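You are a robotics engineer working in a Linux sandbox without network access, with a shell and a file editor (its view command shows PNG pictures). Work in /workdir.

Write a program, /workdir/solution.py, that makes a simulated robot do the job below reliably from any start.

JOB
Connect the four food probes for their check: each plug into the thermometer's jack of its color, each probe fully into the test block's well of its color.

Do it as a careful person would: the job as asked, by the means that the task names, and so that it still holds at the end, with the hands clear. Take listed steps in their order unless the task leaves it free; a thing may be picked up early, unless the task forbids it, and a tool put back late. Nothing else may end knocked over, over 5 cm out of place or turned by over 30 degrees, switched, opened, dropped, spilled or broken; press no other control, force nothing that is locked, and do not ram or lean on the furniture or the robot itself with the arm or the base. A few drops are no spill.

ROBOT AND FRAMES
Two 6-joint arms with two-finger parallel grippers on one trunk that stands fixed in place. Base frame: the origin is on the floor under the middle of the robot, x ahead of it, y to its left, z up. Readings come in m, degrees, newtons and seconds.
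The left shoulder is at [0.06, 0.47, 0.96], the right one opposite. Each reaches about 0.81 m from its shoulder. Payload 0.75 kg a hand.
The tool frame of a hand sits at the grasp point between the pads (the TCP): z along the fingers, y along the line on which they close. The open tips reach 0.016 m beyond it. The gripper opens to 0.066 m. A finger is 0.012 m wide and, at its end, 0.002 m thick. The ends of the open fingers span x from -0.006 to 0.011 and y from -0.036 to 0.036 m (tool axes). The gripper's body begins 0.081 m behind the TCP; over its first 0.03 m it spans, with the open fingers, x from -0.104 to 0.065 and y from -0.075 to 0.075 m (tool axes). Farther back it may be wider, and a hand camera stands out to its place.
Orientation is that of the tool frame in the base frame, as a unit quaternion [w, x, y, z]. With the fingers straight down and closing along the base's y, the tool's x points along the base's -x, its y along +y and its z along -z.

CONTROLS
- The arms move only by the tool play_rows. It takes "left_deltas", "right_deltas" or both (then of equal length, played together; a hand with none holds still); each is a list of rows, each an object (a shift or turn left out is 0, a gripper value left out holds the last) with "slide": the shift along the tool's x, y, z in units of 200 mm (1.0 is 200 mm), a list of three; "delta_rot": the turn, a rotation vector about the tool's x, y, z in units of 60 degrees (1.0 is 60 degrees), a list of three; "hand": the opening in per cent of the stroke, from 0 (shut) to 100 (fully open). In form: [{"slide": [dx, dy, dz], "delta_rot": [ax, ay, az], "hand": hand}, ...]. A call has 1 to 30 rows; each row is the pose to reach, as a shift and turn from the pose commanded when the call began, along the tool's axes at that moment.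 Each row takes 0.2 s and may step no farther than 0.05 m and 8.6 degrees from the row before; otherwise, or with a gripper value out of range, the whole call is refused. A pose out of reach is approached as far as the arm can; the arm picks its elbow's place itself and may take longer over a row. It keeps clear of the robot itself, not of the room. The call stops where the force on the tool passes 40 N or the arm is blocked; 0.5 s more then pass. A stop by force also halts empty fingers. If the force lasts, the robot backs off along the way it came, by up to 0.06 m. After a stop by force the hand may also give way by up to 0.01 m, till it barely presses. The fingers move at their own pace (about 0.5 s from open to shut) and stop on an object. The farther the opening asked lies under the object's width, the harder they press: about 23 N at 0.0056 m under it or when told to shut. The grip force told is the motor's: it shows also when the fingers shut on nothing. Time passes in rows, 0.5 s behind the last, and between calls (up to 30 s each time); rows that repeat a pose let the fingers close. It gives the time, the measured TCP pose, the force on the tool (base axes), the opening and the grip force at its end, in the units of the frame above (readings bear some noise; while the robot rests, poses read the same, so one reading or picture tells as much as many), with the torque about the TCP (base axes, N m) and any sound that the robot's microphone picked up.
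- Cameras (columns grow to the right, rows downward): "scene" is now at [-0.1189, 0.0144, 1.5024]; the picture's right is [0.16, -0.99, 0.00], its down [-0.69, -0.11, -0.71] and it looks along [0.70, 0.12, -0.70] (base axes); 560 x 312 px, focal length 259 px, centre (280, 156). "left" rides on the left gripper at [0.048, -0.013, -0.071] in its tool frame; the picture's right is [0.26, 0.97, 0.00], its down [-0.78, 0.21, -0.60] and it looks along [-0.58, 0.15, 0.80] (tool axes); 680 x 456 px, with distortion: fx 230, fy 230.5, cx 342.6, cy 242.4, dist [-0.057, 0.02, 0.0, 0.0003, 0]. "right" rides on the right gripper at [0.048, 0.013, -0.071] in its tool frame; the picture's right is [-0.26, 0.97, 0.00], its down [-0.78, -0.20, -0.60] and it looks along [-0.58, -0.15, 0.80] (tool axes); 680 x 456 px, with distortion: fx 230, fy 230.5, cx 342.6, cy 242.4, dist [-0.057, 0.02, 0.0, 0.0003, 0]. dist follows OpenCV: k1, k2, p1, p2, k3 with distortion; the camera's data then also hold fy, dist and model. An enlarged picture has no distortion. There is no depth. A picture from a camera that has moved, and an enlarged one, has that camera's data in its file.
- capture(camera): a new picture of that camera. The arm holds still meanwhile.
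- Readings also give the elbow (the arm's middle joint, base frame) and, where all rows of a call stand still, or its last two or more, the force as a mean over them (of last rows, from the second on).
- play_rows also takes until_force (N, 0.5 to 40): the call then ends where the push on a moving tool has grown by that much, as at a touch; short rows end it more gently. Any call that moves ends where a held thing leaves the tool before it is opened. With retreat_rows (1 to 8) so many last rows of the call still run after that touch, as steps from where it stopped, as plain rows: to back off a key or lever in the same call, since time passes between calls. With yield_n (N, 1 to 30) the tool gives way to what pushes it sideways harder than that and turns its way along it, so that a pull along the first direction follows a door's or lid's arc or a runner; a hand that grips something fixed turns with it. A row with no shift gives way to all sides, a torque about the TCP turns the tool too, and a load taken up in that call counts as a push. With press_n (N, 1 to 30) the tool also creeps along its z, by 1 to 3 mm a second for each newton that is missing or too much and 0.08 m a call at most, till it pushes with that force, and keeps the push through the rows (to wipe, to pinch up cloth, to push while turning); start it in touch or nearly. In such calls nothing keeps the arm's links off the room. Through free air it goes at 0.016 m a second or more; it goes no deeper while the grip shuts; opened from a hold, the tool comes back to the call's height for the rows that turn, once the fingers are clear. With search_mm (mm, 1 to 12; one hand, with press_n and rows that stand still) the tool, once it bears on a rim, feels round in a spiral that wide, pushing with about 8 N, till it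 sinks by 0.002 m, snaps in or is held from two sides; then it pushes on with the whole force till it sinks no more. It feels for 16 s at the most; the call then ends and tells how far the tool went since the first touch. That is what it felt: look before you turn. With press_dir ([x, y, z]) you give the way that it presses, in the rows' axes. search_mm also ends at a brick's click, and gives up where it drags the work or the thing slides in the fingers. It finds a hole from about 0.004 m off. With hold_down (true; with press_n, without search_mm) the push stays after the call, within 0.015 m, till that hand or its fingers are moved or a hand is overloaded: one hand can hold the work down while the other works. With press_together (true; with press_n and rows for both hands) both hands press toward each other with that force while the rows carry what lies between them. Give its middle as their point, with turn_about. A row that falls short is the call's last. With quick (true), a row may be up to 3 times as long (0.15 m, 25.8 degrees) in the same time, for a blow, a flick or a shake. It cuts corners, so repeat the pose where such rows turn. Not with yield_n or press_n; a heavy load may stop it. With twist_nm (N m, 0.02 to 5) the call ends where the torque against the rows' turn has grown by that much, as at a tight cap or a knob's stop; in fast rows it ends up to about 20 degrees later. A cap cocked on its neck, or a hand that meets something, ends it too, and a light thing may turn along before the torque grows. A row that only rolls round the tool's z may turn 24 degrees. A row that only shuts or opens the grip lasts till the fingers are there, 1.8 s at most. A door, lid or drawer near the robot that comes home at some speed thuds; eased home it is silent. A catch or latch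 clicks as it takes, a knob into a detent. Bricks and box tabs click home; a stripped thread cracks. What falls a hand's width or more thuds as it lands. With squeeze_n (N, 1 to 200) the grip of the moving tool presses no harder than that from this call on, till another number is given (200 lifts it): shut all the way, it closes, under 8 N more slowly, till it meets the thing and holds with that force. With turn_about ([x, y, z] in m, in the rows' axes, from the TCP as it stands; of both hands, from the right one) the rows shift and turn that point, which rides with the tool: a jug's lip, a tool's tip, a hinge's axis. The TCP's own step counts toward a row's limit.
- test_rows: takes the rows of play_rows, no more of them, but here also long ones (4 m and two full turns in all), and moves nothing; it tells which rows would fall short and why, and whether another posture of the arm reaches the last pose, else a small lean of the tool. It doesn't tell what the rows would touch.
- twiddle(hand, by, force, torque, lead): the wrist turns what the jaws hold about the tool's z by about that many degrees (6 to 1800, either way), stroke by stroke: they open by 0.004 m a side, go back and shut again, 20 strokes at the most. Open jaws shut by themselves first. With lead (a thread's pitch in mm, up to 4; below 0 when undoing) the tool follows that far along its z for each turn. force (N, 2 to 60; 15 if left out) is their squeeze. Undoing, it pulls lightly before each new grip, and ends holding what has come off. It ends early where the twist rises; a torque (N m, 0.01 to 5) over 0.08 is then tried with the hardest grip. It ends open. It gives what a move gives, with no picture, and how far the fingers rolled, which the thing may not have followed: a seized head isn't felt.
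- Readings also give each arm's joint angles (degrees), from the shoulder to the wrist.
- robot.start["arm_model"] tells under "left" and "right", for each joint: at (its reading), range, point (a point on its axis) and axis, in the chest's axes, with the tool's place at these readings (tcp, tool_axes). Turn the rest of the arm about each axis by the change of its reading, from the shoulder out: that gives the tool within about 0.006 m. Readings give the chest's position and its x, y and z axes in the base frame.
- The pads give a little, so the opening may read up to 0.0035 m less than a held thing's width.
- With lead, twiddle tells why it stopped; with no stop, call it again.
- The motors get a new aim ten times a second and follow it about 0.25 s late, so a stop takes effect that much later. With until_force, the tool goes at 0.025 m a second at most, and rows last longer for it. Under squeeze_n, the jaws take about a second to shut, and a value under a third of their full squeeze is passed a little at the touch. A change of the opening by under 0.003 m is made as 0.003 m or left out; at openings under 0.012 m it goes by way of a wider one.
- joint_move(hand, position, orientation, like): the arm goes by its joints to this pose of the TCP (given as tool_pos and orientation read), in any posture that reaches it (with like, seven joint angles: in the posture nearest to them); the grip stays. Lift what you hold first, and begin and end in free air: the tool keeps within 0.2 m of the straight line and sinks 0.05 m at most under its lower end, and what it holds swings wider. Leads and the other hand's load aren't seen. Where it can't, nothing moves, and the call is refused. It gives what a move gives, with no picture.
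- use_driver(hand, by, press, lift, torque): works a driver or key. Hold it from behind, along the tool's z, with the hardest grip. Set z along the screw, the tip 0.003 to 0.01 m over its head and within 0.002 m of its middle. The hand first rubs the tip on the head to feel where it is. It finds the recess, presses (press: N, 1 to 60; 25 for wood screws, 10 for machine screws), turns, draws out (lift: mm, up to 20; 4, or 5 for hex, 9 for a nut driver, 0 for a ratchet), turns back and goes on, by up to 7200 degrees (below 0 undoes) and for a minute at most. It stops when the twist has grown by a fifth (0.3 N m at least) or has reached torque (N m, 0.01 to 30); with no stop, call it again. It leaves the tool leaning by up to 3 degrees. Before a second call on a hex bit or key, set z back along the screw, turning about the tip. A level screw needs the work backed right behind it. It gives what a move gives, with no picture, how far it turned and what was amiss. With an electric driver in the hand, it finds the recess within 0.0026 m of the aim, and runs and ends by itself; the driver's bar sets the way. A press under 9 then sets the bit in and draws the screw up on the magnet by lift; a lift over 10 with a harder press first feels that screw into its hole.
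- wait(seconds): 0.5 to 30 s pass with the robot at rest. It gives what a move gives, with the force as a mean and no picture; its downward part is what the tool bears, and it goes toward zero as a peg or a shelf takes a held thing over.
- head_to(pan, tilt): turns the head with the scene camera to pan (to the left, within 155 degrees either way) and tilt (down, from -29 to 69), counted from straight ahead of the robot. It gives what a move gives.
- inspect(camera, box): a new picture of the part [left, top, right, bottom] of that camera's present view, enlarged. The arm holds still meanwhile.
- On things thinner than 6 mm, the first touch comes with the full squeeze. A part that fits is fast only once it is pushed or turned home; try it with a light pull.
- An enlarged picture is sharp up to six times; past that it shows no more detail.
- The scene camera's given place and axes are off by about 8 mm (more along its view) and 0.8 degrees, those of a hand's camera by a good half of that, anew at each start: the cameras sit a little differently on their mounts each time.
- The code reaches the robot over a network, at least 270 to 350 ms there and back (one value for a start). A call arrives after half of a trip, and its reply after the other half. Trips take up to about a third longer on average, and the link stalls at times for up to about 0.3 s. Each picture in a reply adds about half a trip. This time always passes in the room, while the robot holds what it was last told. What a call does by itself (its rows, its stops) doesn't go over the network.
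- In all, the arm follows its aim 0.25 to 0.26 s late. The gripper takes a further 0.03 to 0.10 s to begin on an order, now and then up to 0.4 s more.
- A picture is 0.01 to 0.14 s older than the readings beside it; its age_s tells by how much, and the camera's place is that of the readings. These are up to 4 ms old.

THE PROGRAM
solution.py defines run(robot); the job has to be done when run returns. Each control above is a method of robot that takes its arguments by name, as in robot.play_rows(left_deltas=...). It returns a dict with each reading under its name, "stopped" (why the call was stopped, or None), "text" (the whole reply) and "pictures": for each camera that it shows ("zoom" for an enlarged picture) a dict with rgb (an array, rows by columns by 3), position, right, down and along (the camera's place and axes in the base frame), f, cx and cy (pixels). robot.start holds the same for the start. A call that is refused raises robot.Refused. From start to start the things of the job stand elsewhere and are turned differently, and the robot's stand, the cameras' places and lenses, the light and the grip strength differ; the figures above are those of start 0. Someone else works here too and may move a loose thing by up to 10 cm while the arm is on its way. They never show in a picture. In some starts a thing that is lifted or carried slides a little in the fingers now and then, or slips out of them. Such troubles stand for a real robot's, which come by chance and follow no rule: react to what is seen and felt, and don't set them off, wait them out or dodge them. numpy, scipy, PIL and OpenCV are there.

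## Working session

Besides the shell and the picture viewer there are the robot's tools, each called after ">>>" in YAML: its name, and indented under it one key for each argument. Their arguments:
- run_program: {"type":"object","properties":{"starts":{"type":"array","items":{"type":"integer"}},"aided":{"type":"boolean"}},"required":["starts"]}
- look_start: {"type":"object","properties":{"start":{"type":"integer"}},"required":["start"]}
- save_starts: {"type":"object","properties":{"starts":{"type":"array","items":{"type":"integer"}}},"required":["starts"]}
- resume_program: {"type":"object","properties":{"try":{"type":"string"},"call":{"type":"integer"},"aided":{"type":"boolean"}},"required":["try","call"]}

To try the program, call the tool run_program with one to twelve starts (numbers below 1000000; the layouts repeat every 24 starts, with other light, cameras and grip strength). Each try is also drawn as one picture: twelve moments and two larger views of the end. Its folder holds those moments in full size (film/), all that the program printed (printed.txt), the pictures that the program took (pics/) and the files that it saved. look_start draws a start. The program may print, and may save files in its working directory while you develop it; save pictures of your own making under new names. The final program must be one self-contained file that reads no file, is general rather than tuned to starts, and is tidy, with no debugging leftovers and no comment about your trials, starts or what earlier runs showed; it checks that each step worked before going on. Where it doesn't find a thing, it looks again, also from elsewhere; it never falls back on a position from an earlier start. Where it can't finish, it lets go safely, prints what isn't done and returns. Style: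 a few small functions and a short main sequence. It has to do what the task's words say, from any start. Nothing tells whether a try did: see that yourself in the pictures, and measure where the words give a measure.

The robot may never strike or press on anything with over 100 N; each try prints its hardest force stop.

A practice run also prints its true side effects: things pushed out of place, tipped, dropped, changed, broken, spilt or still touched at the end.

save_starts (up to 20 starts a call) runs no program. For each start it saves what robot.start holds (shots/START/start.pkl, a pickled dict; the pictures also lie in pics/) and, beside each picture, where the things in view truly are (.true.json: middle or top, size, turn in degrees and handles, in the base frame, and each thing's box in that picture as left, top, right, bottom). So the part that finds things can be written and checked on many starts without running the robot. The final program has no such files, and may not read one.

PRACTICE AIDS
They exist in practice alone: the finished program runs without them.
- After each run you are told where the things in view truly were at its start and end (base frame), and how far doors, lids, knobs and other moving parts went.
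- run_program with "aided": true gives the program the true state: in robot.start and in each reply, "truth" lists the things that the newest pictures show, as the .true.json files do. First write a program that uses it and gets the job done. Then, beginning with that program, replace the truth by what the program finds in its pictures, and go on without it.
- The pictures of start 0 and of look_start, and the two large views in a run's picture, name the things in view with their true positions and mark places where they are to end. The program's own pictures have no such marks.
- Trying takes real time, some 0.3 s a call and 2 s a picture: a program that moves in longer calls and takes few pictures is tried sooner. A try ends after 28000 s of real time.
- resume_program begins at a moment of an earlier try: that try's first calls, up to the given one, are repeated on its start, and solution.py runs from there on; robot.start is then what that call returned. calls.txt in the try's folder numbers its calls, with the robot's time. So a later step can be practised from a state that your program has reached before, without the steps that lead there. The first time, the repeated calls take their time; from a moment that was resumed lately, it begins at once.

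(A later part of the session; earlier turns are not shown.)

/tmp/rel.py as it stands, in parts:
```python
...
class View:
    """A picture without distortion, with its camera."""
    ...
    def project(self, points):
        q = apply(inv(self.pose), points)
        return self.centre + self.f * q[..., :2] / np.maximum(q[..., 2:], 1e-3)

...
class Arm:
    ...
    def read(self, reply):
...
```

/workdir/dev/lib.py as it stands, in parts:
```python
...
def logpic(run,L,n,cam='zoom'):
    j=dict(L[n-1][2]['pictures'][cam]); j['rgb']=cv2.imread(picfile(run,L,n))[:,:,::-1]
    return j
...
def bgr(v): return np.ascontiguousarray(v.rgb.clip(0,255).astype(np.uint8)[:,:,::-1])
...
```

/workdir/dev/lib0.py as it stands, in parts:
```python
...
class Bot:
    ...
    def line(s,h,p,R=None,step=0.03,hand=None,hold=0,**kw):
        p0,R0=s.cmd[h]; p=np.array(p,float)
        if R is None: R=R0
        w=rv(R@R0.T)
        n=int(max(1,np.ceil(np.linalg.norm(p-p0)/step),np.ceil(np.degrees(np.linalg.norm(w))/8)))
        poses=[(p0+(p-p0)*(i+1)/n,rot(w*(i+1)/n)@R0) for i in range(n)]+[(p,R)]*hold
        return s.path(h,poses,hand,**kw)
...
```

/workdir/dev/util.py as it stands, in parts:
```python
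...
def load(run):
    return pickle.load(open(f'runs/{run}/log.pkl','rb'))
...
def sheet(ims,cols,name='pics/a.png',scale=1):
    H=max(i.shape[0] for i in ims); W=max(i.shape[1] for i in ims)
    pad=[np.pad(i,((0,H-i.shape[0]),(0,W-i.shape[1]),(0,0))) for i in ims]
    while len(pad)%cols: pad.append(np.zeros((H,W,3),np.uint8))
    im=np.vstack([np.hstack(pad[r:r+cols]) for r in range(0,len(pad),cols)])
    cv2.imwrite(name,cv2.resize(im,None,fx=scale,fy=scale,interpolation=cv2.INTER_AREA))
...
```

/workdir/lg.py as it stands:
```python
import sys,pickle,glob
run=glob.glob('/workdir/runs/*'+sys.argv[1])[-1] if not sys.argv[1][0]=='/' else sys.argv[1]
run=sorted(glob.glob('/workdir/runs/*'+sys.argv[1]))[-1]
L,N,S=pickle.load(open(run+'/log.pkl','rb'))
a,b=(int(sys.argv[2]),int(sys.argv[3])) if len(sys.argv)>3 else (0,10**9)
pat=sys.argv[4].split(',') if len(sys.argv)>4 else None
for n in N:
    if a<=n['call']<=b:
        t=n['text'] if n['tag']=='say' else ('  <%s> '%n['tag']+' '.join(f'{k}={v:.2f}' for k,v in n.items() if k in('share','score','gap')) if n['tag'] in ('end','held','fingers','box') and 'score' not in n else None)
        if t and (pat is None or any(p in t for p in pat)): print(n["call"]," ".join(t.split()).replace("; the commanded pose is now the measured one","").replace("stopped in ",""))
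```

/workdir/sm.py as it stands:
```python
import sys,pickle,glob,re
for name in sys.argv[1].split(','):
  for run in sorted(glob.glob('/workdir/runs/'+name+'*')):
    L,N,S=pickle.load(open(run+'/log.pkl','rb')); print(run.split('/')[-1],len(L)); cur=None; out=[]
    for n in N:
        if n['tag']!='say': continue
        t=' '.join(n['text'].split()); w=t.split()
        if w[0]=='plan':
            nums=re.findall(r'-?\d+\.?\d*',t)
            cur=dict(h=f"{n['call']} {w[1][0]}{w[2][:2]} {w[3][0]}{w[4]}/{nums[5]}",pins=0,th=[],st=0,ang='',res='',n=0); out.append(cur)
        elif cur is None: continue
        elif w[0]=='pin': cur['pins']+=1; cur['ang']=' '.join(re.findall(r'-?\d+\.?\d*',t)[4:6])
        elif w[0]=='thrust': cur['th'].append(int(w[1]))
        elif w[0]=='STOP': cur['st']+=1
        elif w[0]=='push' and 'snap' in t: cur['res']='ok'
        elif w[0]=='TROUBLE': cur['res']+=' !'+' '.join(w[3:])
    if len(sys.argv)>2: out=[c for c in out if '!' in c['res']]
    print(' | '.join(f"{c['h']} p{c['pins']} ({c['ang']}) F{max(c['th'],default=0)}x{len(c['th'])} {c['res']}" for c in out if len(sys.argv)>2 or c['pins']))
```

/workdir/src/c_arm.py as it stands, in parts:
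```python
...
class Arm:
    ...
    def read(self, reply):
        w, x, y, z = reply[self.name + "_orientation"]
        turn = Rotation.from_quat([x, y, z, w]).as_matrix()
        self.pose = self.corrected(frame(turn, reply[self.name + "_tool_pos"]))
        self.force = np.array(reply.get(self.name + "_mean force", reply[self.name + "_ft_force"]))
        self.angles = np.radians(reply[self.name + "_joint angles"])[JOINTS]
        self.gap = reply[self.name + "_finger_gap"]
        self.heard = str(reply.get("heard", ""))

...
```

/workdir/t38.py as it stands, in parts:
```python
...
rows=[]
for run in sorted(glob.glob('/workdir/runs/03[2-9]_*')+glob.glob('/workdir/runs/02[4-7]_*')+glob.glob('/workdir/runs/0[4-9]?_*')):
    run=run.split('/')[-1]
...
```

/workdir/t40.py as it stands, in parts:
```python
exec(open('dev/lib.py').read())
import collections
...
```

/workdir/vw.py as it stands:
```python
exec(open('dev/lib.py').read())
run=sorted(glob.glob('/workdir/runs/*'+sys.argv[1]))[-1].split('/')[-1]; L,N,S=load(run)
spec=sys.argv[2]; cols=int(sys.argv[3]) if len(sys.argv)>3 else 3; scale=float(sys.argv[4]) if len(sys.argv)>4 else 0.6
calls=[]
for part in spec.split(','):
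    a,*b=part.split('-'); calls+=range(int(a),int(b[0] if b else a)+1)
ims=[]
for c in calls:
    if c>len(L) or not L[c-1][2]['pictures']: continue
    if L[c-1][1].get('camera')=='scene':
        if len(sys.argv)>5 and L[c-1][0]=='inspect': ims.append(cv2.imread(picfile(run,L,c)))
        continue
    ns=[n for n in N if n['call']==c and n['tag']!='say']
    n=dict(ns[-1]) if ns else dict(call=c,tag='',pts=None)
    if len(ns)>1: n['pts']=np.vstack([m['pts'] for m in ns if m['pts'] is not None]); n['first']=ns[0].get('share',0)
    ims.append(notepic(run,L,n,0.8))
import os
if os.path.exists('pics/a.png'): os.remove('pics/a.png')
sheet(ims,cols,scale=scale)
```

>>> run_program:
  starts: [144,145,146,147,148,149,150,151,152,153,154,155]

```text
start 144: the program ran to its end; ended at 611 s after 384 calls; force stops 0; side effects: none; picture: runs/037_start144/film.png
truly, at the start (base frame, m): yellow lead middle [0.309, 0.043, 0.913]; yellow plug middle [0.301, 0.293, 0.916], turned -69.0 degrees; yellow probe middle [0.32, -0.233, 0.917], turned -148.0 degrees; blue lead middle [0.347, 0.079, 0.913]; blue plug middle [0.337, 0.329, 0.916], turned -79.0 degrees; blue probe middle [0.359, -0.197, 0.917], turned -151.0 degrees; red lead middle [0.405, 0.003, 0.913]; red plug middle [0.398, 0.252, 0.916], turned -42.0 degrees; red probe middle [0.397, -0.271, 0.917], turned -102.0 degrees; green lead middle [0.393, 0.153, 0.914]; green plug middle [0.371, 0.402, 0.916], turned -119.0 degrees; green probe middle [0.419, -0.121, 0.917], turned -85.0 degrees; bench thermometer middle [0.5, 0.2, 0.938], turned -91.0 degrees; test block middle [0.511, -0.074, 0.938], turned -87.0 degrees; measuring jug middle [0.675, 0.04, 0.982], turned 20.0 degrees
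truly, at the end (base frame, m): yellow lead middle [0.366, 0.044, 0.927]; yellow plug middle [0.474, 0.217, 0.94], turned -83.0 degrees; yellow probe middle [0.478, -0.129, 0.94], turned -160.0 degrees; blue lead middle [0.343, 0.033, 0.921]; blue plug middle [0.474, 0.145, 0.94], turned 1.0 degrees; blue probe middle [0.478, -0.093, 0.94], turned -178.0 degrees; red lead middle [0.378, 0.083, 0.921]; red plug middle [0.474, 0.253, 0.94], turned -74.0 degrees; red probe middle [0.478, -0.057, 0.94], turned 158.0 degrees; green lead middle [0.375, 0.139, 0.926]; green plug middle [0.474, 0.181, 0.94], turned -79.0 degrees; green probe middle [0.478, -0.021, 0.94], turned -90.0 degrees
All plugs and probes are seated.

start 145: the program ran to its end; ended at 588 s after 398 calls; force stops 1, the hardest at 40 N; side effects: none; picture: runs/037_start145/film.png
truly, at the start (base frame, m): yellow lead middle [0.248, -0.001, 0.913]; yellow plug middle [0.25, 0.249, 0.916], turned -71.0 degrees; yellow probe middle [0.246, -0.277, 0.917], turned -150.0 degrees; blue lead middle [0.286, 0.114, 0.913]; blue plug middle [0.269, 0.363, 0.916], turned -78.0 degrees; blue probe middle [0.305, -0.162, 0.917], turned -150.0 degrees; red lead middle [0.357, -0.054, 0.913]; red plug middle [0.359, 0.196, 0.916], turned 38.0 degrees; red probe middle [0.353, -0.331, 0.917], turned 26.0 degrees; green lead middle [0.371, 0.097, 0.913]; green plug middle [0.357, 0.346, 0.916], turned -63.0 degrees; green probe middle [0.383, -0.179, 0.917], turned -141.0 degrees; bench thermometer middle [0.444, 0.133, 0.938], turned -87.0 degrees; test block middle [0.466, -0.193, 0.938], turned -91.0 degrees; pomegranate middle [0.6, -0.145, 0.954], turned -90.0 degrees; measuring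 jug middle [0.625, -0.01, 0.982], turned 20.0 degrees
truly, at the end (base frame, m): yellow lead middle [0.342, -0.046, 0.935]; yellow plug middle [0.424, 0.153, 0.94], turned 86.0 degrees; yellow probe middle [0.428, -0.249, 0.94], turned 160.0 degrees; blue lead middle [0.302, -0.058, 0.923]; blue plug middle [0.424, 0.081, 0.94], turned 57.0 degrees; blue probe middle [0.428, -0.213, 0.94], turned 161.0 degrees; red lead middle [0.328, 0.01, 0.92]; red plug middle [0.424, 0.189, 0.94], turned -89.0 degrees; red probe middle [0.428, -0.177, 0.94], turned -111.0 degrees; green lead middle [0.303, 0.007, 0.923]; green probe middle [0.428, -0.141, 0.94], turned -90.0 degrees; test block middle [0.474, -0.195, 0.938], turned -90.0 degrees
truly, parts that move: steel roll-top box lid turns from 0 (shut) to 78 (open) degrees: -0 at the start, -0 to -0 on the way, -0 at the end
All plugs and probes are seated.

start 146: the program ran to its end; ended at 655 s after 420 calls; force stops 0; side effects: none; picture: runs/037_start146/film.png
truly, at the start (base frame, m): yellow lead middle [0.251, -0.093, 0.913]; yellow plug middle [0.256, 0.157, 0.916], turned -72.0 degrees; yellow probe middle [0.246, -0.369, 0.917], turned -151.0 degrees; blue lead middle [0.295, -0.018, 0.913]; blue plug middle [0.28, 0.232, 0.916], turned -79.0 degrees; blue probe middle [0.311, -0.294, 0.917], turned -152.0 degrees; red lead middle [0.347, -0.071, 0.913]; red plug middle [0.346, 0.179, 0.916], turned -116.0 degrees; red probe middle [0.346, -0.348, 0.917], turned -25.0 degrees; green lead middle [0.328, 0.06, 0.914]; green plug middle [0.291, 0.307, 0.916], turned -62.0 degrees; green probe middle [0.369, -0.213, 0.917], turned -62.0 degrees; test block middle [0.448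, -0.238, 0.938], turned -91.0 degrees; bench thermometer middle [0.446, 0.056, 0.938], turned -96.0 degrees; pomegranate middle [0.6, -0.195, 0.954], turned -90.0 degrees; measuring jug middle [0.625, -0.06, 0.982], turned 20.0 degrees
truly, at the end (base frame, m): yellow lead middle [0.32, -0.11, 0.929]; yellow plug middle [0.424, 0.067, 0.94], turned -42.0 degrees; yellow probe middle [0.428, -0.292, 0.94], turned 97.0 degrees; blue lead middle [0.294, -0.121, 0.922]; blue plug middle [0.424, -0.004, 0.94], turned -85.0 degrees; blue probe middle [0.428, -0.256, 0.94], turned 134.0 degrees; red lead middle [0.312, -0.057, 0.92]; red plug middle [0.424, 0.103, 0.94], turned -72.0 degrees; red probe middle [0.428, -0.22, 0.94], turned -150.0 degrees; green lead middle [0.294, -0.059, 0.921]; green plug middle [0.424, 0.032, 0.94], turned -14.0 degrees; green probe middle [0.428, -0.184, 0.94], turned 129.0 degrees; test block middle [0.474, -0.238, 0.938], turned -90.0 degrees
All plugs and probes are seated.

start 147: the program ran to its end; ended at 591 s after 392 calls; force stops 0; side effects: none; picture: runs/037_start147/film.png
truly, at the start (base frame, m): yellow lead middle [0.264, 0.003, 0.913]; yellow plug middle [0.262, 0.253, 0.916], turned -70.0 degrees; yellow probe middle [0.266, -0.274, 0.917], turned -149.0 degrees; blue lead middle [0.334, 0.099, 0.913]; blue plug middle [0.331, 0.342, 0.916], turned -100.0 degrees; blue probe middle [0.319, -0.171, 0.917], turned -147.0 degrees; red lead middle [0.348, -0.063, 0.914]; red plug middle [0.321, 0.183, 0.916], turned -116.0 degrees; red probe middle [0.335, -0.337, 0.917], turned -11.0 degrees; green lead middle [0.395, 0.028, 0.913]; green plug middle [0.413, 0.277, 0.916], turned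 -64.0 degrees; green probe middle [0.374, -0.248, 0.917], turned -107.0 degrees; bench thermometer middle [0.458, 0.117, 0.938], turned -92.0 degrees; test block middle [0.467, -0.2, 0.938], turned -93.0 degrees; measuring jug middle [0.625, -0.01, 0.982], turned 20.0 degrees; pomegranate middle [0.6, -0.145, 0.954], turned -90.0 degrees
truly, at the end (base frame, m): yellow lead middle [0.335, -0.058, 0.926]; yellow plug middle [0.424, 0.133, 0.94], turned -1.0 degrees; yellow probe middle [0.428, -0.255, 0.94], turned -119.0 degrees; blue lead middle [0.336, -0.062, 0.922]; blue plug middle [0.424, 0.061, 0.94], turned -93.0 degrees; blue probe middle [0.428, -0.219, 0.94], turned 35.0 degrees; red lead middle [0.326, -0.005, 0.92]; red plug middle [0.424, 0.169, 0.94], turned -42.0 degrees; red probe middle [0.428, -0.183, 0.94], turned -103.0 degrees; green lead middle [0.357, -0.018, 0.922]; green plug middle [0.424, 0.097, 0.94], turned -48.0 degrees; green probe middle [0.428, -0.148, 0.94], turned -125.0 degrees; test block middle [0.474, -0.201, 0.938], turned -90.0 degrees
truly, parts that move: steel roll-top box lid turns from 0 (shut) to 78 (open) degrees: -0 at the start, -0 to -0 on the way, -0 at the end
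All plugs and probes are seated.

start 148: the program ran to its end; ended at 631 s after 398 calls; force stops 0; side effects: none; picture: runs/037_start148/film.png
truly, at the start (base frame, m): yellow lead middle [0.262, -0.128, 0.913]; yellow plug middle [0.274, 0.121, 0.916], turned -73.0 degrees; yellow probe middle [0.249, -0.405, 0.917], turned -152.0 degrees; blue lead middle [0.319, -0.019, 0.913]; blue plug middle [0.337, 0.231, 0.916], turned -86.0 degrees; blue probe middle [0.3, -0.295, 0.917], turned -160.0 degrees; red lead middle [0.369, -0.035, 0.914]; red plug middle [0.401, 0.211, 0.916], turned -99.0 degrees; red probe middle [0.345, -0.306, 0.917], turned -167.0 degrees; green lead middle [0.378, -0.144, 0.913]; green plug middle [0.358, 0.105, 0.916], turned -40.0 degrees; green probe middle [0.403, -0.42, 0.917], turned -103.0 degrees; test block middle [0.471, -0.34, 0.938], turned -90.0 degrees; bench thermometer middle [0.442, -0.044, 0.938], turned -84.0 degrees; pomegranate middle [0.6, -0.295, 0.954], turned -90.0 degrees; measuring jug middle [0.625, -0.16, 0.982], turned 20.0 degrees
truly, at the end (base frame, m): yellow lead middle [0.33, -0.194, 0.932]; yellow plug middle [0.424, -0.018, 0.94], turned 72.0 degrees; yellow probe middle [0.428, -0.394, 0.94], turned 91.0 degrees; blue lead middle [0.297, -0.214, 0.922]; blue plug middle [0.424, -0.09, 0.94], turned -89.0 degrees; blue probe middle [0.428, -0.358, 0.94], turned -156.0 degrees; red lead middle [0.324, -0.154, 0.923]; red plug middle [0.424, 0.018, 0.94], turned -67.0 degrees; red probe middle [0.428, -0.322, 0.94], turned -121.0 degrees; green lead middle [0.358, -0.153, 0.94]; green plug middle [0.424, -0.054, 0.94], turned -99.0 degrees; green probe middle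 [0.428, -0.286, 0.94], turned -90.0 degrees; test block middle [0.474, -0.34, 0.938], turned -90.0 degrees; utensil crock middle [0.65, -0.5, 0.99], turned -90.0 degrees
truly, parts that move: steel roll-top box lid turns from 0 (shut) to 78 (open) degrees: -0 at the start, -0 to -0 on the way, -0 at the end
All plugs and probes are seated.

start 149: the program ran to its end; ended at 621 s after 417 calls; force stops 3, the hardest at 42 N; side effects: none; picture: runs/037_start149/film.png
truly, at the start (base frame, m): yellow lead middle [0.349, -0.097, 0.913]; yellow plug middle [0.347, 0.153, 0.916], turned -67.0 degrees; yellow probe middle [0.352, -0.373, 0.917], turned -150.0 degrees; blue lead middle [0.377, -0.029, 0.913]; blue plug middle [0.349, 0.22, 0.916], turned -76.0 degrees; blue probe middle [0.41, -0.303, 0.917], turned -150.0 degrees; red lead middle [0.417, -0.15, 0.913]; red plug middle [0.464, 0.085, 0.916], turned -91.0 degrees; red probe middle [0.421, -0.425, 0.917], turned -27.0 degrees; green lead middle [0.457, -0.061, 0.913]; green plug middle [0.437, 0.188, 0.916], turned -59.0 degrees; green probe middle [0.461, -0.335, 0.917], turned -56.0 degrees; bench thermometer middle [0.554, 0.018, 0.938], turned -90.0 degrees; test block middle [0.56, -0.299, 0.938], turned -98.0 degrees
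truly, at the end (base frame, m): yellow lead middle [0.437, -0.153, 0.933]; yellow plug middle [0.524, 0.034, 0.94], turned -88.0 degrees; yellow probe middle [0.528, -0.358, 0.94], turned 75.0 degrees; blue lead middle [0.4, -0.173, 0.921]; blue plug middle [0.524, -0.038, 0.94], turned -89.0 degrees; blue probe middle [0.528, -0.322, 0.94], turned 156.0 degrees; red lead middle [0.426, -0.116, 0.922]; red plug middle [0.522, 0.07, 0.94], turned -89.0 degrees; red probe middle [0.528, -0.286, 0.94], turned -124.0 degrees; green lead middle [0.41, -0.138, 0.926]; green plug middle [0.524, -0.002, 0.94], turned -91.0 degrees; green probe middle [0.528, -0.25, 0.94], turned -90.0 degrees; test block middle [0.574, -0.304, 0.938], turned -90.0 degrees
truly, parts that move: steel roll-top box lid turns from 0 (shut) to 78 (open) degrees: -0 at the start, -0 to -0 on the way, -0 at the end
All plugs and probes are seated.

start 150: the program ran to its end; ended at 654 s after 416 calls; force stops 0; side effects: none; picture: runs/037_start150/film.png
truly, at the start (base frame, m): yellow lead middle [0.298, 0.048, 0.913]; yellow plug middle [0.297, 0.298, 0.916], turned -70.0 degrees; yellow probe middle [0.299, -0.228, 0.917], turned -149.0 degrees; blue lead middle [0.379, 0.151, 0.913]; blue plug middle [0.393, 0.401, 0.916], turned 73.0 degrees; blue probe middle [0.364, -0.125, 0.917], turned 93.0 degrees; red lead middle [0.394, 0.035, 0.913]; red plug middle [0.395, 0.285, 0.916], turned 158.0 degrees; red probe middle [0.399, -0.241, 0.917], turned 71.0 degrees; green lead middle [0.436, 0.101, 0.913]; green plug middle [0.436, 0.351, 0.916], turned -63.0 degrees; green probe middle [0.436, -0.176, 0.917], turned -103.0 degrees; bench thermometer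 middle [0.499, 0.162, 0.938], turned -83.0 degrees; test block middle [0.502, -0.129, 0.938], turned -93.0 degrees; pomegranate middle [0.65, -0.095, 0.954], turned -90.0 degrees; measuring jug middle [0.675, 0.04, 0.982], turned 20.0 degrees
truly, at the end (base frame, m): yellow lead middle [0.376, 0.01, 0.929]; yellow plug middle [0.474, 0.184, 0.94], turned 0.0 degrees; yellow probe middle [0.478, -0.186, 0.94], turned -37.0 degrees; blue lead middle [0.351, 0.003, 0.923]; blue plug middle [0.474, 0.112, 0.94], turned -2.0 degrees; blue probe middle [0.478, -0.15, 0.94], turned 116.0 degrees; red lead middle [0.366, 0.052, 0.92]; red plug middle [0.474, 0.22, 0.94], turned -61.0 degrees; red probe middle [0.478, -0.114, 0.94], turned -142.0 degrees; green lead middle [0.375, 0.05, 0.933]; green plug middle [0.474, 0.148, 0.94], turned -93.0 degrees; green probe middle [0.478, -0.078, 0.94], turned -90.0 degrees
truly, parts that move: steel roll-top box lid turns from 0 (shut) to 78 (open) degrees: -0 at the start, -0 to -0 on the way, -0 at the end
All plugs and probes are seated.

start 151: the program ran to its end; ended at 646 s after 431 calls; force stops 0; side effects: none; picture: runs/037_start151/film.png
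truly, at the start (base frame, m): yellow lead middle [0.299, -0.092, 0.913]; yellow plug middle [0.298, 0.158, 0.916], turned -70.0 degrees; yellow probe middle [0.301, -0.368, 0.917], turned -149.0 degrees; blue lead middle [0.323, 0.014, 0.913]; blue plug middle [0.302, 0.264, 0.916], turned -77.0 degrees; blue probe middle [0.347, -0.261, 0.917], turned -149.0 degrees; red lead middle [0.392, -0.039, 0.913]; red plug middle [0.392, 0.211, 0.916], turned -115.0 degrees; red probe middle [0.39, -0.315, 0.917], turned -41.0 degrees; green lead middle [0.46, 0.041, 0.913]; green plug middle [0.482, 0.29, 0.916], turned -110.0 degrees; green probe middle [0.439, -0.234, 0.917], turned 34.0 degrees; bench thermometer middle [0.513, 0.083, 0.939], turned -92.0 degrees; test block middle [0.514, -0.225, 0.938], turned -92.0 degrees; pomegranate middle [0.65, -0.195, 0.954], turned -90.0 degrees; measuring jug middle [0.675, -0.06, 0.982], turned 20.0 degrees
truly, at the end (base frame, m): yellow lead middle [0.382, -0.085, 0.933]; yellow plug middle [0.474, 0.105, 0.94], turned -89.0 degrees; yellow probe middle [0.478, -0.28, 0.94], turned -123.0 degrees; blue lead middle [0.349, -0.097, 0.923]; blue plug middle [0.474, 0.033, 0.94], turned 87.0 degrees; blue probe middle [0.478, -0.244, 0.94], turned 154.0 degrees; red lead middle [0.37, -0.031, 0.92]; red plug middle [0.474, 0.141, 0.94], turned -40.0 degrees; red probe middle [0.478, -0.208, 0.94], turned -108.0 degrees; green lead middle [0.352, -0.029, 0.923]; green plug middle [0.474, 0.069, 0.94], turned -75.0 degrees; green probe middle [0.478, -0.172, 0.94], turned -90.0 degrees
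truly, parts that move: steel roll-top box lid turns from 0 (shut) to 78 (open) degrees: -0 at the start, -0 to -0 on the way, -0 at the end
All plugs and probes are seated.

start 152: the program ran to its end; ended at 682 s after 421 calls; force stops 0; side effects: none; picture: runs/037_start152/film.png
truly, at the start (base frame, m): yellow lead middle [0.271, 0.116, 0.913]; yellow plug middle [0.271, 0.366, 0.916], turned -71.0 degrees; yellow probe middle [0.272, -0.161, 0.917], turned -150.0 degrees; blue lead middle [0.314, 0.068, 0.913]; blue plug middle [0.317, 0.318, 0.916], turned -82.0 degrees; blue probe middle [0.31, -0.208, 0.917], turned -176.0 degrees; red lead middle [0.335, -0.06, 0.913]; red plug middle [0.354, 0.19, 0.916], turned 94.0 degrees; red probe middle [0.311, -0.335, 0.917], turned 38.0 degrees; green lead middle [0.412, 0.024, 0.913]; green plug middle [0.418, 0.272, 0.918], turned -92.0 degrees; green probe middle [0.403, -0.252, 0.917], turned -148.0 degrees; bench thermometer middle [0.448, 0.111, 0.939], turned -79.0 degrees; test block middle [0.467, -0.132, 0.938], turned -89.0 degrees; pomegranate middle [0.6, -0.145, 0.954], turned -90.0 degrees; measuring jug middle [0.625, -0.01, 0.982], turned 20.0 degrees
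truly, at the end (base frame, m): yellow lead middle [0.312, -0.01, 0.927]; yellow plug middle [0.424, 0.146, 0.94], turned 33.0 degrees; yellow probe middle [0.428, -0.186, 0.94], turned 138.0 degrees; blue lead middle [0.291, -0.027, 0.922]; blue plug middle [0.424, 0.074, 0.94], turned 88.0 degrees; blue probe middle [0.428, -0.15, 0.94], turned -125.0 degrees; red lead middle [0.304, 0.037, 0.921]; red plug middle [0.424, 0.182, 0.94], turned -13.0 degrees; red probe middle [0.428, -0.114, 0.94], turned -174.0 degrees; green lead middle [0.345, 0.028, 0.925]; green plug middle [0.424, 0.11, 0.94], turned 126.0 degrees; green probe middle [0.428, -0.078, 0.94], turned -90.0 degrees
truly, parts that move: steel roll-top box lid turns from 0 (shut) to 78 (open) degrees: -0 at the start, -0 to -0 on the way, -0 at the end
All plugs and probes are seated.

start 153: the program ran to its end; ended at 656 s after 425 calls; force stops 0; side effects: none; picture: runs/037_start153/film.png
truly, at the start (base frame, m): yellow lead middle [0.327, -0.031, 0.913]; yellow plug middle [0.33, 0.219, 0.916], turned -71.0 degrees; yellow probe middle [0.324, -0.308, 0.917], turned -150.0 degrees; blue lead middle [0.367, -0.046, 0.913]; blue plug middle [0.378, 0.204, 0.916], turned -84.0 degrees; blue probe middle [0.357, -0.322, 0.917], turned -156.0 degrees; red lead middle [0.387, -0.128, 0.913]; red plug middle [0.386, 0.122, 0.916], turned -115.0 degrees; red probe middle [0.388, -0.404, 0.917], turned -41.0 degrees; green lead middle [0.45, 0.016, 0.913]; green plug middle [0.454, 0.266, 0.916], turned -64.0 degrees; green probe middle [0.445, -0.26, 0.917], turned -104.0 degrees; bench thermometer middle [0.506, 0.035, 0.938], turned -89.0 degrees; test block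 middle [0.513, -0.278, 0.938], turned -88.0 degrees; pomegranate middle [0.65, -0.245, 0.954], turned -90.0 degrees; measuring jug middle [0.675, -0.11, 0.982], turned 20.0 degrees
truly, at the end (base frame, m): yellow lead middle [0.379, -0.133, 0.932]; yellow plug middle [0.474, 0.053, 0.94], turned -69.0 degrees; yellow probe middle [0.478, -0.33, 0.94], turned 104.0 degrees; blue lead middle [0.35, -0.163, 0.922]; blue plug middle [0.474, -0.019, 0.94], turned -89.0 degrees; blue probe middle [0.478, -0.295, 0.94], turned 121.0 degrees; red lead middle [0.37, -0.082, 0.92]; red plug middle [0.474, 0.089, 0.94], turned -84.0 degrees; red probe middle [0.478, -0.259, 0.94], turned -127.0 degrees; green lead middle [0.358, -0.101, 0.928]; green probe middle [0.478, -0.223, 0.94], turned -90.0 degrees; test block middle [0.524, -0.277, 0.938], turned -90.0 degrees
truly, parts that move: steel roll-top box lid turns from 0 (shut) to 78 (open) degrees: -0 at the start, -0 to -0 on the way, -0 at the end
blue probe: something lies in the fingers' way
All plugs and probes are seated.

start 154: the program ran to its end; ended at 674 s after 444 calls; force stops 0; side effects: none; picture: runs/037_start154/film.png
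truly, at the start (base frame, m): yellow lead middle [0.368, -0.142, 0.914]; yellow plug middle [0.415, 0.103, 0.917], turned -102.0 degrees; yellow probe middle [0.336, -0.416, 0.917], turned 161.0 degrees; blue lead middle [0.371, 0.094, 0.913]; blue plug middle [0.388, 0.343, 0.916], turned -67.0 degrees; blue probe middle [0.346, -0.181, 0.917], turned -174.0 degrees; red lead middle [0.396, -0.071, 0.913]; red plug middle [0.396, 0.179, 0.916], turned 82.0 degrees; red probe middle [0.396, -0.348, 0.917], turned 70.0 degrees; green lead middle [0.438, -0.003, 0.913]; green plug middle [0.445, 0.247, 0.916], turned -64.0 degrees; green probe middle [0.43, -0.28, 0.917], turned -104.0 degrees; test block middle [0.498, -0.205, 0.938], turned -91.0 degrees; bench thermometer middle [0.495, 0.046, 0.938], turned -95.0 degrees; pomegranate middle [0.65, -0.195, 0.954], turned -90.0 degrees; measuring jug middle [0.675, -0.06, 0.982], turned 20.0 degrees
truly, at the end (base frame, m): yellow lead middle [0.358, -0.096, 0.923]; yellow plug middle [0.474, 0.061, 0.94], turned -93.0 degrees; yellow probe middle [0.478, -0.258, 0.94], turned 94.0 degrees; blue lead middle [0.339, -0.108, 0.923]; blue plug middle [0.474, -0.011, 0.94], turned -89.0 degrees; blue probe middle [0.478, -0.223, 0.94], turned -126.0 degrees; red lead middle [0.374, -0.051, 0.921]; red plug middle [0.474, 0.097, 0.94], turned -88.0 degrees; red probe middle [0.478, -0.187, 0.94], turned -143.0 degrees; green lead middle [0.399, -0.045, 0.929]; green plug middle [0.474, 0.025, 0.94], turned -86.0 degrees; green probe middle [0.478, -0.151, 0.94], turned -90.0 degrees
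truly, parts that move: salt mill head turns from 0 (shut) to 360 (open) degrees: 0 at the start, 0 to 0 on the way, 0 at the end; steel roll-top box lid turns from 0 (shut) to 78 (open) degrees: -0 at the start, -0 to -0 on the way, -0 at the end
blue probe: it is not where it was
All plugs and probes are seated.

start 155: the program ran to its end; ended at 614 s after 392 calls; force stops 0; side effects: none; picture: runs/037_start155/film.png
truly, at the start (base frame, m): yellow lead middle [0.256, 0.137, 0.913]; yellow plug middle [0.251, 0.387, 0.916], turned -70.0 degrees; yellow probe middle [0.262, -0.139, 0.917], turned -148.0 degrees; blue lead middle [0.3, 0.016, 0.913]; blue plug middle [0.315, 0.265, 0.917], turned -97.0 degrees; blue probe middle [0.298, -0.26, 0.917], turned 3.0 degrees; red lead middle [0.314, 0.097, 0.913]; red plug middle [0.297, 0.346, 0.916], turned -158.0 degrees; red probe middle [0.332, -0.179, 0.917], turned 58.0 degrees; green lead middle [0.372, 0.104, 0.913]; green plug middle [0.377, 0.354, 0.916], turned -64.0 degrees; green probe middle [0.366, -0.172, 0.917], turned -104.0 degrees; bench thermometer middle [0.455, 0.134, 0.938], turned -84.0 degrees; test block middle [0.463, -0.137, 0.938], turned -86.0 degrees; pomegranate middle [0.6, -0.095, 0.954], turned -90.0 degrees; measuring jug middle [0.625, 0.04, 0.982], turned 20.0 degrees
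truly, at the end (base frame, m): yellow lead middle [0.315, -0.014, 0.928]; yellow plug middle [0.424, 0.156, 0.94], turned -61.0 degrees; yellow probe middle [0.428, -0.189, 0.94], turned -81.0 degrees; blue lead middle [0.292, -0.023, 0.923]; blue plug middle [0.424, 0.085, 0.94], turned 15.0 degrees; blue probe middle [0.428, -0.153, 0.94], turned -141.0 degrees; red lead middle [0.307, 0.044, 0.924]; red plug middle [0.424, 0.192, 0.94], turned -49.0 degrees; red probe middle [0.428, -0.117, 0.94], turned -111.0 degrees; green lead middle [0.294, 0.014, 0.921]; green plug middle [0.424, 0.121, 0.94], turned -43.0 degrees; green probe middle [0.428, -0.081, 0.94], turned -121.0 degrees
truly, parts that move: steel roll-top box lid turns from 0 (shut) to 78 (open) degrees: -0 at the start, -0 to -0 on the way, -0 at the end
All plugs and probes are seated.
```

```bash
cd /workdir && python3 sm.py 037_start149; python3 lg.py 037_start149 0 260 "plan,pin,push,thrust,STOP,ease" | cut -c1-125 | awk '/plan red plug/{p=1} /plan green probe/{p=0} p' | head -50; python3 lg.py 037_start149 0 420 "STOP" | cut -c1-150;  python3 lg.py 037_start145 0 420 "STOP" | cut -c1-150
```

```text
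037_start149 417
38 bpl l33/-20. p6 (0.5 -0.2) F25x4 ok | 91 gpl l30/-10. p4 (0.9 0.1) F15x2 ok | 132 ypl l15/-15. p3 (-0.1 -0.1) F20x3 ok | 173 rpl l3/-20. p4 (0.8 -0.2) F40x8 ok | 242 gpr r12/0. p3 (-0.8 0.2) F20x6 ok | 287 rpr r12/0. p3 (-0.3 0.3) F20x5 ok | 329 bpr r12/0. p4 (0.1 0.3) F25x7 ok | 374 ypr r12/0. p3 (-0.1 0.) F20x7 ok
173 plan red plug left 3 29 [0. 0. 0.] [-20. 0. 0.] at [-65.8 74.1 -23.5] [ 0. 0. 71.6]
189 pin [-18.1 -5.2 22.9] [-20.6 -0.3 -0. ] slip [-0. 0. -0.] [ 0. -0. 0.4] 0.96 0.76
191 pin [-5.7 1.2 7.2] [-19.9 0.4 -0. ] slip [-0.1 -0. 0.2] [-0. 0.4 -0.1] 0.98 0.62
193 pin [-8.4 3. 7.6] [-20. -0. -0.1] slip [ 0. 0. -0.] [-0. 0.1 0. ] 1.0 0.67
195 push [ 0.3 -0.2 -0.2] [-3.2 1.6 1.8] 0.028
196 push [ 0.4 -0.2 0. ] [-5.7 2.6 -1. ] 0.028
197 push [ 2.7 1.1 -0.3] [-1.9 -1.8 -0.2] 0.027
198 push [ 3.2 0.9 -0.3] [ 0.3 -2.1 0.9] 0.026
199 push [ 6.3 1. -0.7] [ 2.9 -5.4 1.1] 0.025
200 push [ 7.4 1. -0.6] [-3.4 2.7 1.4] 0.023
201 pin [ 8. -0.3 -0.6] [-19.9 0.8 -0.2] slip [-0. -0.1 0.2] [ 0.1 0.3 -0.2] 0.96 0.43
202 push [ 7.9 0.8 -0.4] [-8.6 5. 1.9] 0.021
202 thrust 15
203 push [11.3 -0.7 -0.6] [-11.3 0.8 -0.2] 0.02
203 thrust 15
204 push [11.8 -1.1 -0.5] [-5. -3.5 9.3] 0.017
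204 thrust 20
205 push [12.1 -1.4 -0.4] [-13.3 2.7 6.3] 0.017
205 thrust 25
206 STOP row 5 (left hand): the force on the tool passed its limit at 40 N (the readings are from after the stop) 0.0119 [-1.
206 push [11.8 -1.3 0. ] [ 5.3 -3.4 5.6] 0.014
206 thrust 30
207 STOP row 4 (left hand): the force on the tool passed its limit at 42 N (the readings are from after the stop) 0.0119 [-7.
207 push [11.9 -1.3 0.1] [-0.3 0.5 -1.2] 0.014
207 thrust 35
208 STOP row 5 (left hand): the arm was blocked (hand on something outside) 0.0119 [-4.4 4.5 0.7]
208 push [11.8 -1.2 -0.1] [ 2.5 -1.3 1.8] 0.018
208 thrust 40
209 STOP row 5 (left hand): the arm was blocked (hand on something outside) 0.0119 [-6.4 4.6 -4.1]
209 push [11.8 -1.2 -0.1] [ 0.5 -1.2 -3. ] snap 0.019
209 thrust 40
210 STOP row 5 (left hand): the force on the tool passed its limit at 40 N (the readings are from after the stop) 0.0119 [-6.
210 push [12.1 -1.4 -0.1] [ 0.9 -2.1 0.9] 0.016
211 ease [11.9 -1. -0.5] [ 8.4 -7.5 8.7]
228 push [5.7 0.1 0.7] [ 0.3 -0.4 0.2] 0.215
229 push [ 7.5 3.7 -1.9] [-4.7 -0.9 -0.1] 0.21
230 push [10.1 5.2 -1.6] [-6.9 0.4 1.2] 0.208
231 push [12.9 6. -0.6] [-8.7 0. 0.6] 0.205
232 push [16. 4.9 -0.9] [-8. 0.2 0.4] 0.202
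233 push [19.1 2.4 -1.9] [-9.7 -0.3 1.7] 0.2
234 push [21.3 2.4 -2. ] [-14.1 -0.5 1.5] 0.197
235 push [21.6 3. -3.8] [-22.5 -1.4 0. ] 0.194
236 ease [20.8 8.2 -4.3] [-1.2 1.2 2.1]
81 STOP row 5 (left hand): the arm was blocked 0.0119 [-2.2 2.2 2.5]
82 STOP row 6 (left hand): the arm was blocked 0.0119 [-2.4 4.9 -3.7]
206 STOP row 5 (left hand): the force on the tool passed its limit at 40 N (the readings are from after the stop) 0.0119 [-1.6 2.4 4.5]
207 STOP row 4 (left hand): the force on the tool passed its limit at 42 N (the readings are from after the stop) 0.0119 [-7.2 6.3 -2.3]
208 STOP row 5 (left hand): the arm was blocked (hand on something outside) 0.0119 [-4.4 4.5 0.7]
209 STOP row 5 (left hand): the arm was blocked (hand on something outside) 0.0119 [-6.4 4.6 -4.1]
210 STOP row 5 (left hand): the force on the tool passed its limit at 40 N (the readings are from after the stop) 0.0119 [-6. 3.7 -0.2]
344 STOP row 5 (right hand): the force on the tool passed its limit at 40 N (the readings are from after the stop) 0.0128 [-0.1 -0.6 1. ]
```

```bash
cd /workdir && cat > t41.py <<'E'
exec(open('dev/lib.py').read())
import re
rows=[]
for run in sorted(glob.glob('/workdir/runs/03[2-9]_*')+glob.glob('/workdir/runs/02[4-7]_*')):
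    run=run.split('/')[-1]
    try: L,N,S=load(run)
    except Exception as e: continue
    if not S: continue
    cur=None
    for n in N:
        t=' '.join(n.get('text','').split()); w=t.split()
        if t.startswith('plan'): cur=dict(run=run,name=' '.join(w[1:3]),arm=w[3],pitch=w[4],out=0,F=0,c=None); rows.append(cur)
        if cur is None: continue
        if n['tag']=='socket': sock=n['pose']
        if t.startswith('thrust'): cur['F']=max(cur['F'],int(w[1]))
        if 'outside' in t: cur['out']+=1
        if n['tag']=='pin' and 'plug' in cur['name']:
            r=L[n['call']-2][2]; k=cur['arm']
            if k+'_orientation' in r:
                q=r[k+'_orientation']; R=Rotation.from_quat([*q[1:],q[0]]).as_matrix()
                cur['R']=(round(np.degrees(np.arcsin(R[0,2]))),round(np.degrees(np.arcsin(R[1,2]))))
for r in rows:
    if 'R' in r and (r['R'][0]<9 or r['out']): print(r['run'],r['name'],r['pitch'],r['R'],r['F'],r['out'])
# ledge height from the head picture
run='037_start149'; L,N,S=load(run); n=len(L)
t=[logpic(run,L,k) for k in (n-1,n)]; view=View({**t[0],'rgb':np.hstack([x['rgb'] for x in t])})
b=[m['pose'] for m in N if m['tag']=='box' and m['call']==n][0]
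im=bgr(view)
for h in (0,0.06,0.08,0.1,0.12):
    p=view.project(np.array([[b[0,3]+0.078,y,0.91+h] for y in (-0.16,-0.1)])).round().astype(int)
    cv2.line(im,tuple(map(int,p[0])),tuple(map(int,p[1])),(255,0,255),1); cv2.putText(im,str(h),tuple(map(int,p[0])),0,0.35,(255,255,0),1)
sheet([im[:200,450:1100]],1,scale=2)
E
python3 t41.py
```

```text
024_start109 red plug 9 (6, -17) 15 0
024_start73 blue plug 12 (7, 0) 15 0
024_start78 red plug 12 (8, 4) 20 0
024_start80 blue plug 12 (3, 3) 15 0
024_start80 green plug 12 (-6, 2) 0 0
024_start81 red plug 12 (8, 1) 20 0
026_start79 green plug 12 (7, -8) 15 0
026_start79 yellow plug 12 (8, -2) 15 0
026_start79 red plug 12 (8, -2) 15 0
026_start80 blue plug 12 (2, 4) 0 0
026_start80 yellow plug 12 (3, 3) 15 0
026_start80 red plug 12 (-3, 2) 50 0
026_start81 red plug 12 (8, 0) 25 0
032_start79 blue plug 15 (8, -12) 20 0
032_start79 blue plug 36 (1, 2) 15 0
032_start79 yellow plug 12 (6, -2) 15 0
032_start79 red plug 12 (8, -3) 15 0
032_start80 blue plug 12 (3, 2) 15 0
032_start80 blue plug 36 (0, 3) 15 0
032_start80 yellow plug 12 (8, 2) 20 0
032_start80 red plug 12 (7, 2) 30 0
033_start103 blue plug 15 (8, -12) 20 0
033_start103 blue plug 36 (1, 2) 25 0
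033_start103 yellow plug 12 (7, -3) 20 0
033_start103 red plug 12 (8, -3) 20 0
033_start104 blue plug 12 (2, 2) 25 0
033_start104 blue plug 36 (0, 3) 30 0
033_start104 yellow plug 12 (8, 2) 25 0
033_start104 red plug 12 (6, 2) 15 0
033_start108 green plug 12 (8, -8) 15 0
034_start106 blue plug 12 (8, -26) 40 0
034_start116 green plug 12 (8, -21) 25 0
036_start104 blue plug 0 (0, 5) 30 0
036_start104 blue plug 0 (0, 5) 30 0
036_start129 blue plug 12 (8, -24) 15 0
037_start149 red plug 3 (1, -21) 40 2
037_start151 blue plug 15 (8, -13) 20 0
037_start151 blue plug 0 (1, 1) 25 0
037_start151 yellow plug 12 (8, -2) 15 0
037_start151 red plug 12 (8, -2) 25 0
037_start152 blue plug 12 (5, 3) 20 0
037_start152 blue plug 0 (0, 5) 25 0
```

View /workdir/pics/a.png

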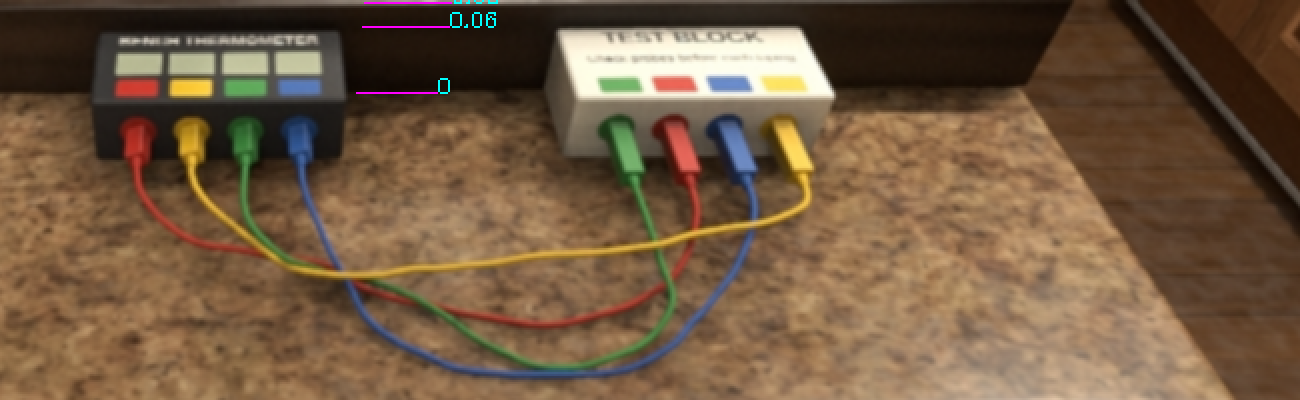

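```bash
cd /workdir && python3 lg.py 037_start149 173 212 "crowd,tips,hold,settle,gap" | cut -c1-125; python3 vw.py 037_start149 186-201 3 0.7; python3 - <<'E'
exec(open('/workdir/dev/lib.py').read())
L,N,S=load('037_start149')
for c in range(202,212):
    r=L[c-1][2]; q=r['left_orientation']; R=Rotation.from_quat([*q[1:],q[0]]).as_matrix()
    print(c,r['left_tool_pos'],np.round(np.degrees(np.arcsin(R[:2,2])),1),r['left_elbow'],r['left_joint angles'],r['left_wrist_torque'])
print(L[207][2]['text'][:400])
E
```

```text
178 crowd [-0.005 -0.001 -0.008] [0.0, 0.0, 0.0]
181 settle [-1.4 -1.6 0.8] [-0.1 0. -0.4] [ 8.3 -7.6 0.4]
182 gap 0.0119
184 <held> share=0.82 gap=11.90
184 hold [-0.4 -0.8 0.6] [-0.2 -2.2 -0.1]
184 tips -3.3 -5.2
187 <held> share=0.72 gap=11.90
187 hold [-0.1 -0. 0.3] [-0. 1. 0.2]
187 tips -3.1 -5.5
202 [0.5163, 0.0771, 0.95] [  0.7 -20.6] [0.269, 0.321, 1.1262] [35.4, 45.9, 0.0, 42.0, 16.6, 79.6, 34.1] [0.02, -0.09, 0.18]
203 [0.5197, 0.0756, 0.9498] [  1.  -20.7] [0.272, 0.32, 1.1209] [35.3, 46.9, 0.0, 40.2, 16.6, 80.1, 33.9] [-0.17, -0.01, 0.06]
204 [0.5202, 0.0752, 0.9499] [  0.6 -20.6] [0.274, 0.3181, 1.117] [35.3, 47.9, 0.0, 38.4, 16.6, 81.5, 35.4] [0.24, -0.13, 0.41]
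205 [0.5205, 0.0749, 0.95] [  0.4 -20.5] [0.2749, 0.3182, 1.1159] [35.3, 48.2, 0.0, 37.7, 16.6, 81.9, 35.9] [-0.08, -0.42, 0.54]
206 [0.5202, 0.075, 0.9504] [ -0.1 -20.3] [0.2768, 0.3171, 1.1121] [35.3, 49.0, 0.0, 36.0, 16.6, 83.5, 37.4] [-0.12, -0.26, 0.22]
207 [0.5203, 0.075, 0.9505] [ -0.2 -20. ] [0.2769, 0.316, 1.111] [35.3, 49.3, 0.0, 35.5, 16.4, 83.8, 37.8] [-0.33, -0.45, 0.26]
208 [0.5202, 0.0751, 0.9503] [  0.9 -20.6] [0.2731, 0.3189, 1.12] [35.4, 47.2, 0.0, 39.5, 16.4, 80.5, 35.8] [-0.03, -0.25, 0.18]
209 [0.5202, 0.0751, 0.9503] [  1.3 -20.7] [0.2721, 0.32, 1.1219] [35.4, 46.9, 0.0, 40.2, 16.2, 79.9, 35.8] [-0.13, -0.22, 0.16]
210 [0.5205, 0.0749, 0.9503] [  0.5 -20.3] [0.2749, 0.3181, 1.1159] [35.4, 48.2, 0.0, 37.6, 16.3, 82.0, 37.3] [-0.2, -0.48, 0.25]
211 [0.5203, 0.0753, 0.9499] [  1.4 -20.5] [0.2709, 0.3191, 1.1221] [35.5, 46.9, 0.0, 40.2, 16.0, 79.9, 35.5] [0.48, -0.11, 0.38]
time_s: 318.1
left_tool_pos: [0.5202, 0.0751, 0.9503]
left_orientation: [0.006, -0.012, 0.984, -0.179]
left_ft_force: [-4.4, 4.5, 0.7]
left_wrist_torque: [-0.03, -0.25, 0.18]
left_finger_gap: 0.0119
left_grasp_force: 29.6
left_joint angles: [35.4, 47.2, 0.0, 39.5, 16.4, 80.5, 35.8]
left_elbow: [0.2731, 0.3189, 1.12]
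right_tool_pos: [0.2491, -0.5231, 1.1486]
right_orientation: [-0.001, 0.002, 1.0, 
```

View /workdir/pics/a.png

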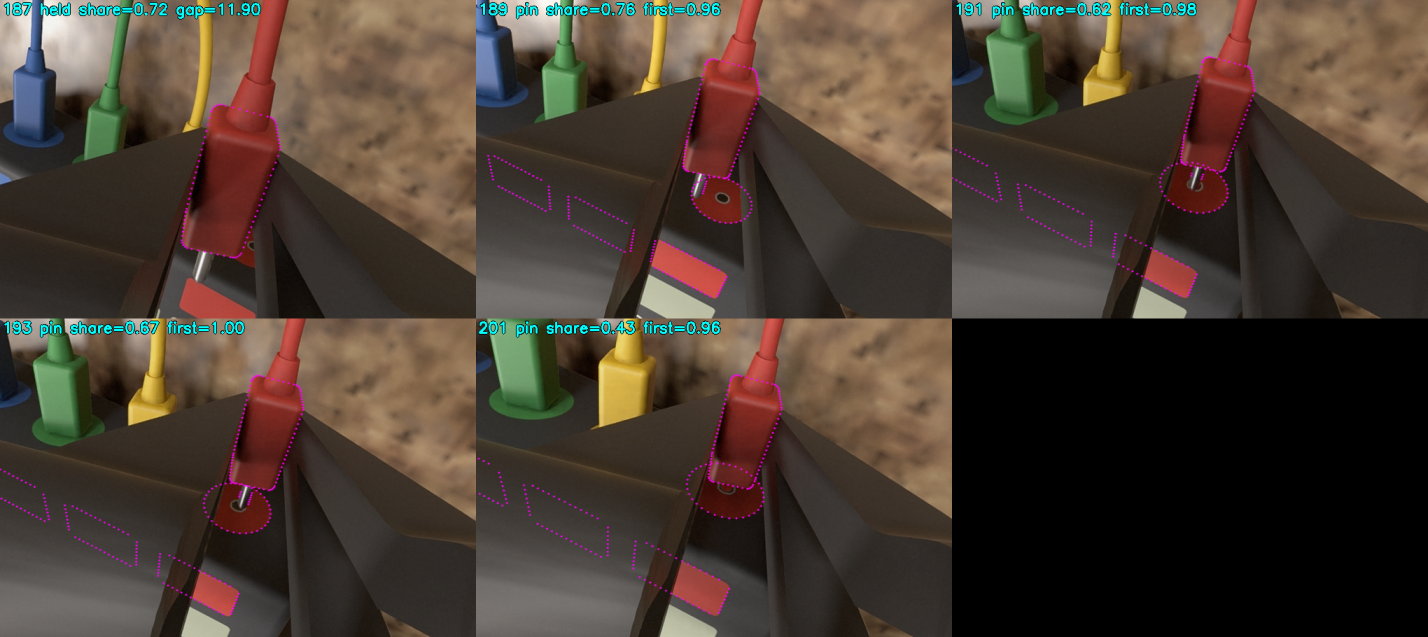

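```bash
cd /workdir && cat > t42.py <<'E'
exec(open('dev/lib.py').read())
import re
rows=[]
num=lambda t:[float(x) for x in re.findall(r'-?\d+\.?\d*',t)]
for run in sorted(glob.glob('/workdir/runs/03[2-9]_*')+glob.glob('/workdir/runs/04*')):
    run=run.split('/')[-1]
    try: L,N,S=load(run)
    except Exception as e: continue
    if not S: continue
    cur=None; gone=0
    for n in N:
        t=' '.join(n.get('text','').split()); w=t.split()
        if t.startswith('plan') and 'at' in w: cur=dict(run=run,name=' '.join(w[1:3]),pitch=w[4],F=0,snap=None); rows.append(cur)
        if cur is None or 'end' in cur: continue
        if t.startswith('push'):
            gone=num(t)[0]
            if 'snap' in t and cur['snap'] is None and 'base' in cur: cur['snap']=round(gone+cur['base'],1)
            cur['last']=gone
        if t.startswith('pin'): cur['base']=num(t)[0]-gone-(14 if 'plug' in cur['name'] else 45)
        if t.startswith('tips'): cur['along']=num(t)[0]
        if t.startswith('thrust'): cur['F']=max(cur['F'],int(w[1]))
        if t.startswith('ease') and cur['snap'] is not None: cur['end']=round(cur['last']+cur['base'],1)
rows=[r for r in rows if 'end' in r]
for kind in('plug','probe'):
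    rs=sorted([r for r in rows if kind in r['name'] and r['run']>='034'],key=lambda r:r['end'])
    print(kind,len(rs),np.percentile([r['end'] for r in rs],[0,5,25,50,75,100]),'gain',np.percentile([r['end']-r['snap'] for r in rs],[0,50,95,100]).round(1))
    for r in rs[:7]: print('  ',r['run'],r['name'],r['pitch'],r['along'],r['F'],r['snap'],r['end'])
print([(r['run'],r['name'],r['end']) for r in rows if r['run']<'034' and r['end']<-0.5])
E
python3 t42.py
```

```text
plug 100 [-1.3    0.     0.6    0.9    1.225  2.5  ] gain [-0.2  0.3  1.3  2.1]
   037_start149 red plug 3 -3.1 40 -1.6 -1.3
   037_start148 yellow plug 18 -2.8 25 -0.6 -0.5
   034_start117 yellow plug 12 -2.1 25 -0.4 -0.3
   034_start117 red plug 12 -2.9 25 -0.2 0.0
   034_start119 yellow plug 12 -2.7 20 -0.3 0.0
   034_start119 red plug 12 -2.5 20 -0.1 -0.0
   037_start149 blue plug 33 -2.4 25 -0.1 0.0
probe 100 [0.6 0.9 1.5 1.8 2.4 5.3] gain [0.1 0.4 1.8 2.1]
   036_start138 red probe 12 -3.0 20 0.4 0.6
   037_start148 blue probe 12 -0.4 15 0.1 0.6
   036_start114 red probe 12 -3.2 20 0.6 0.8
   036_start138 green probe 12 -5.6 25 0.3 0.8
   034_start106 yellow probe 12 -1.5 15 0.6 0.9
   036_start114 green probe 12 -2.9 25 0.3 0.9
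   037_start149 blue probe 12 -0.1 25 -1.1 0.9
[]
```

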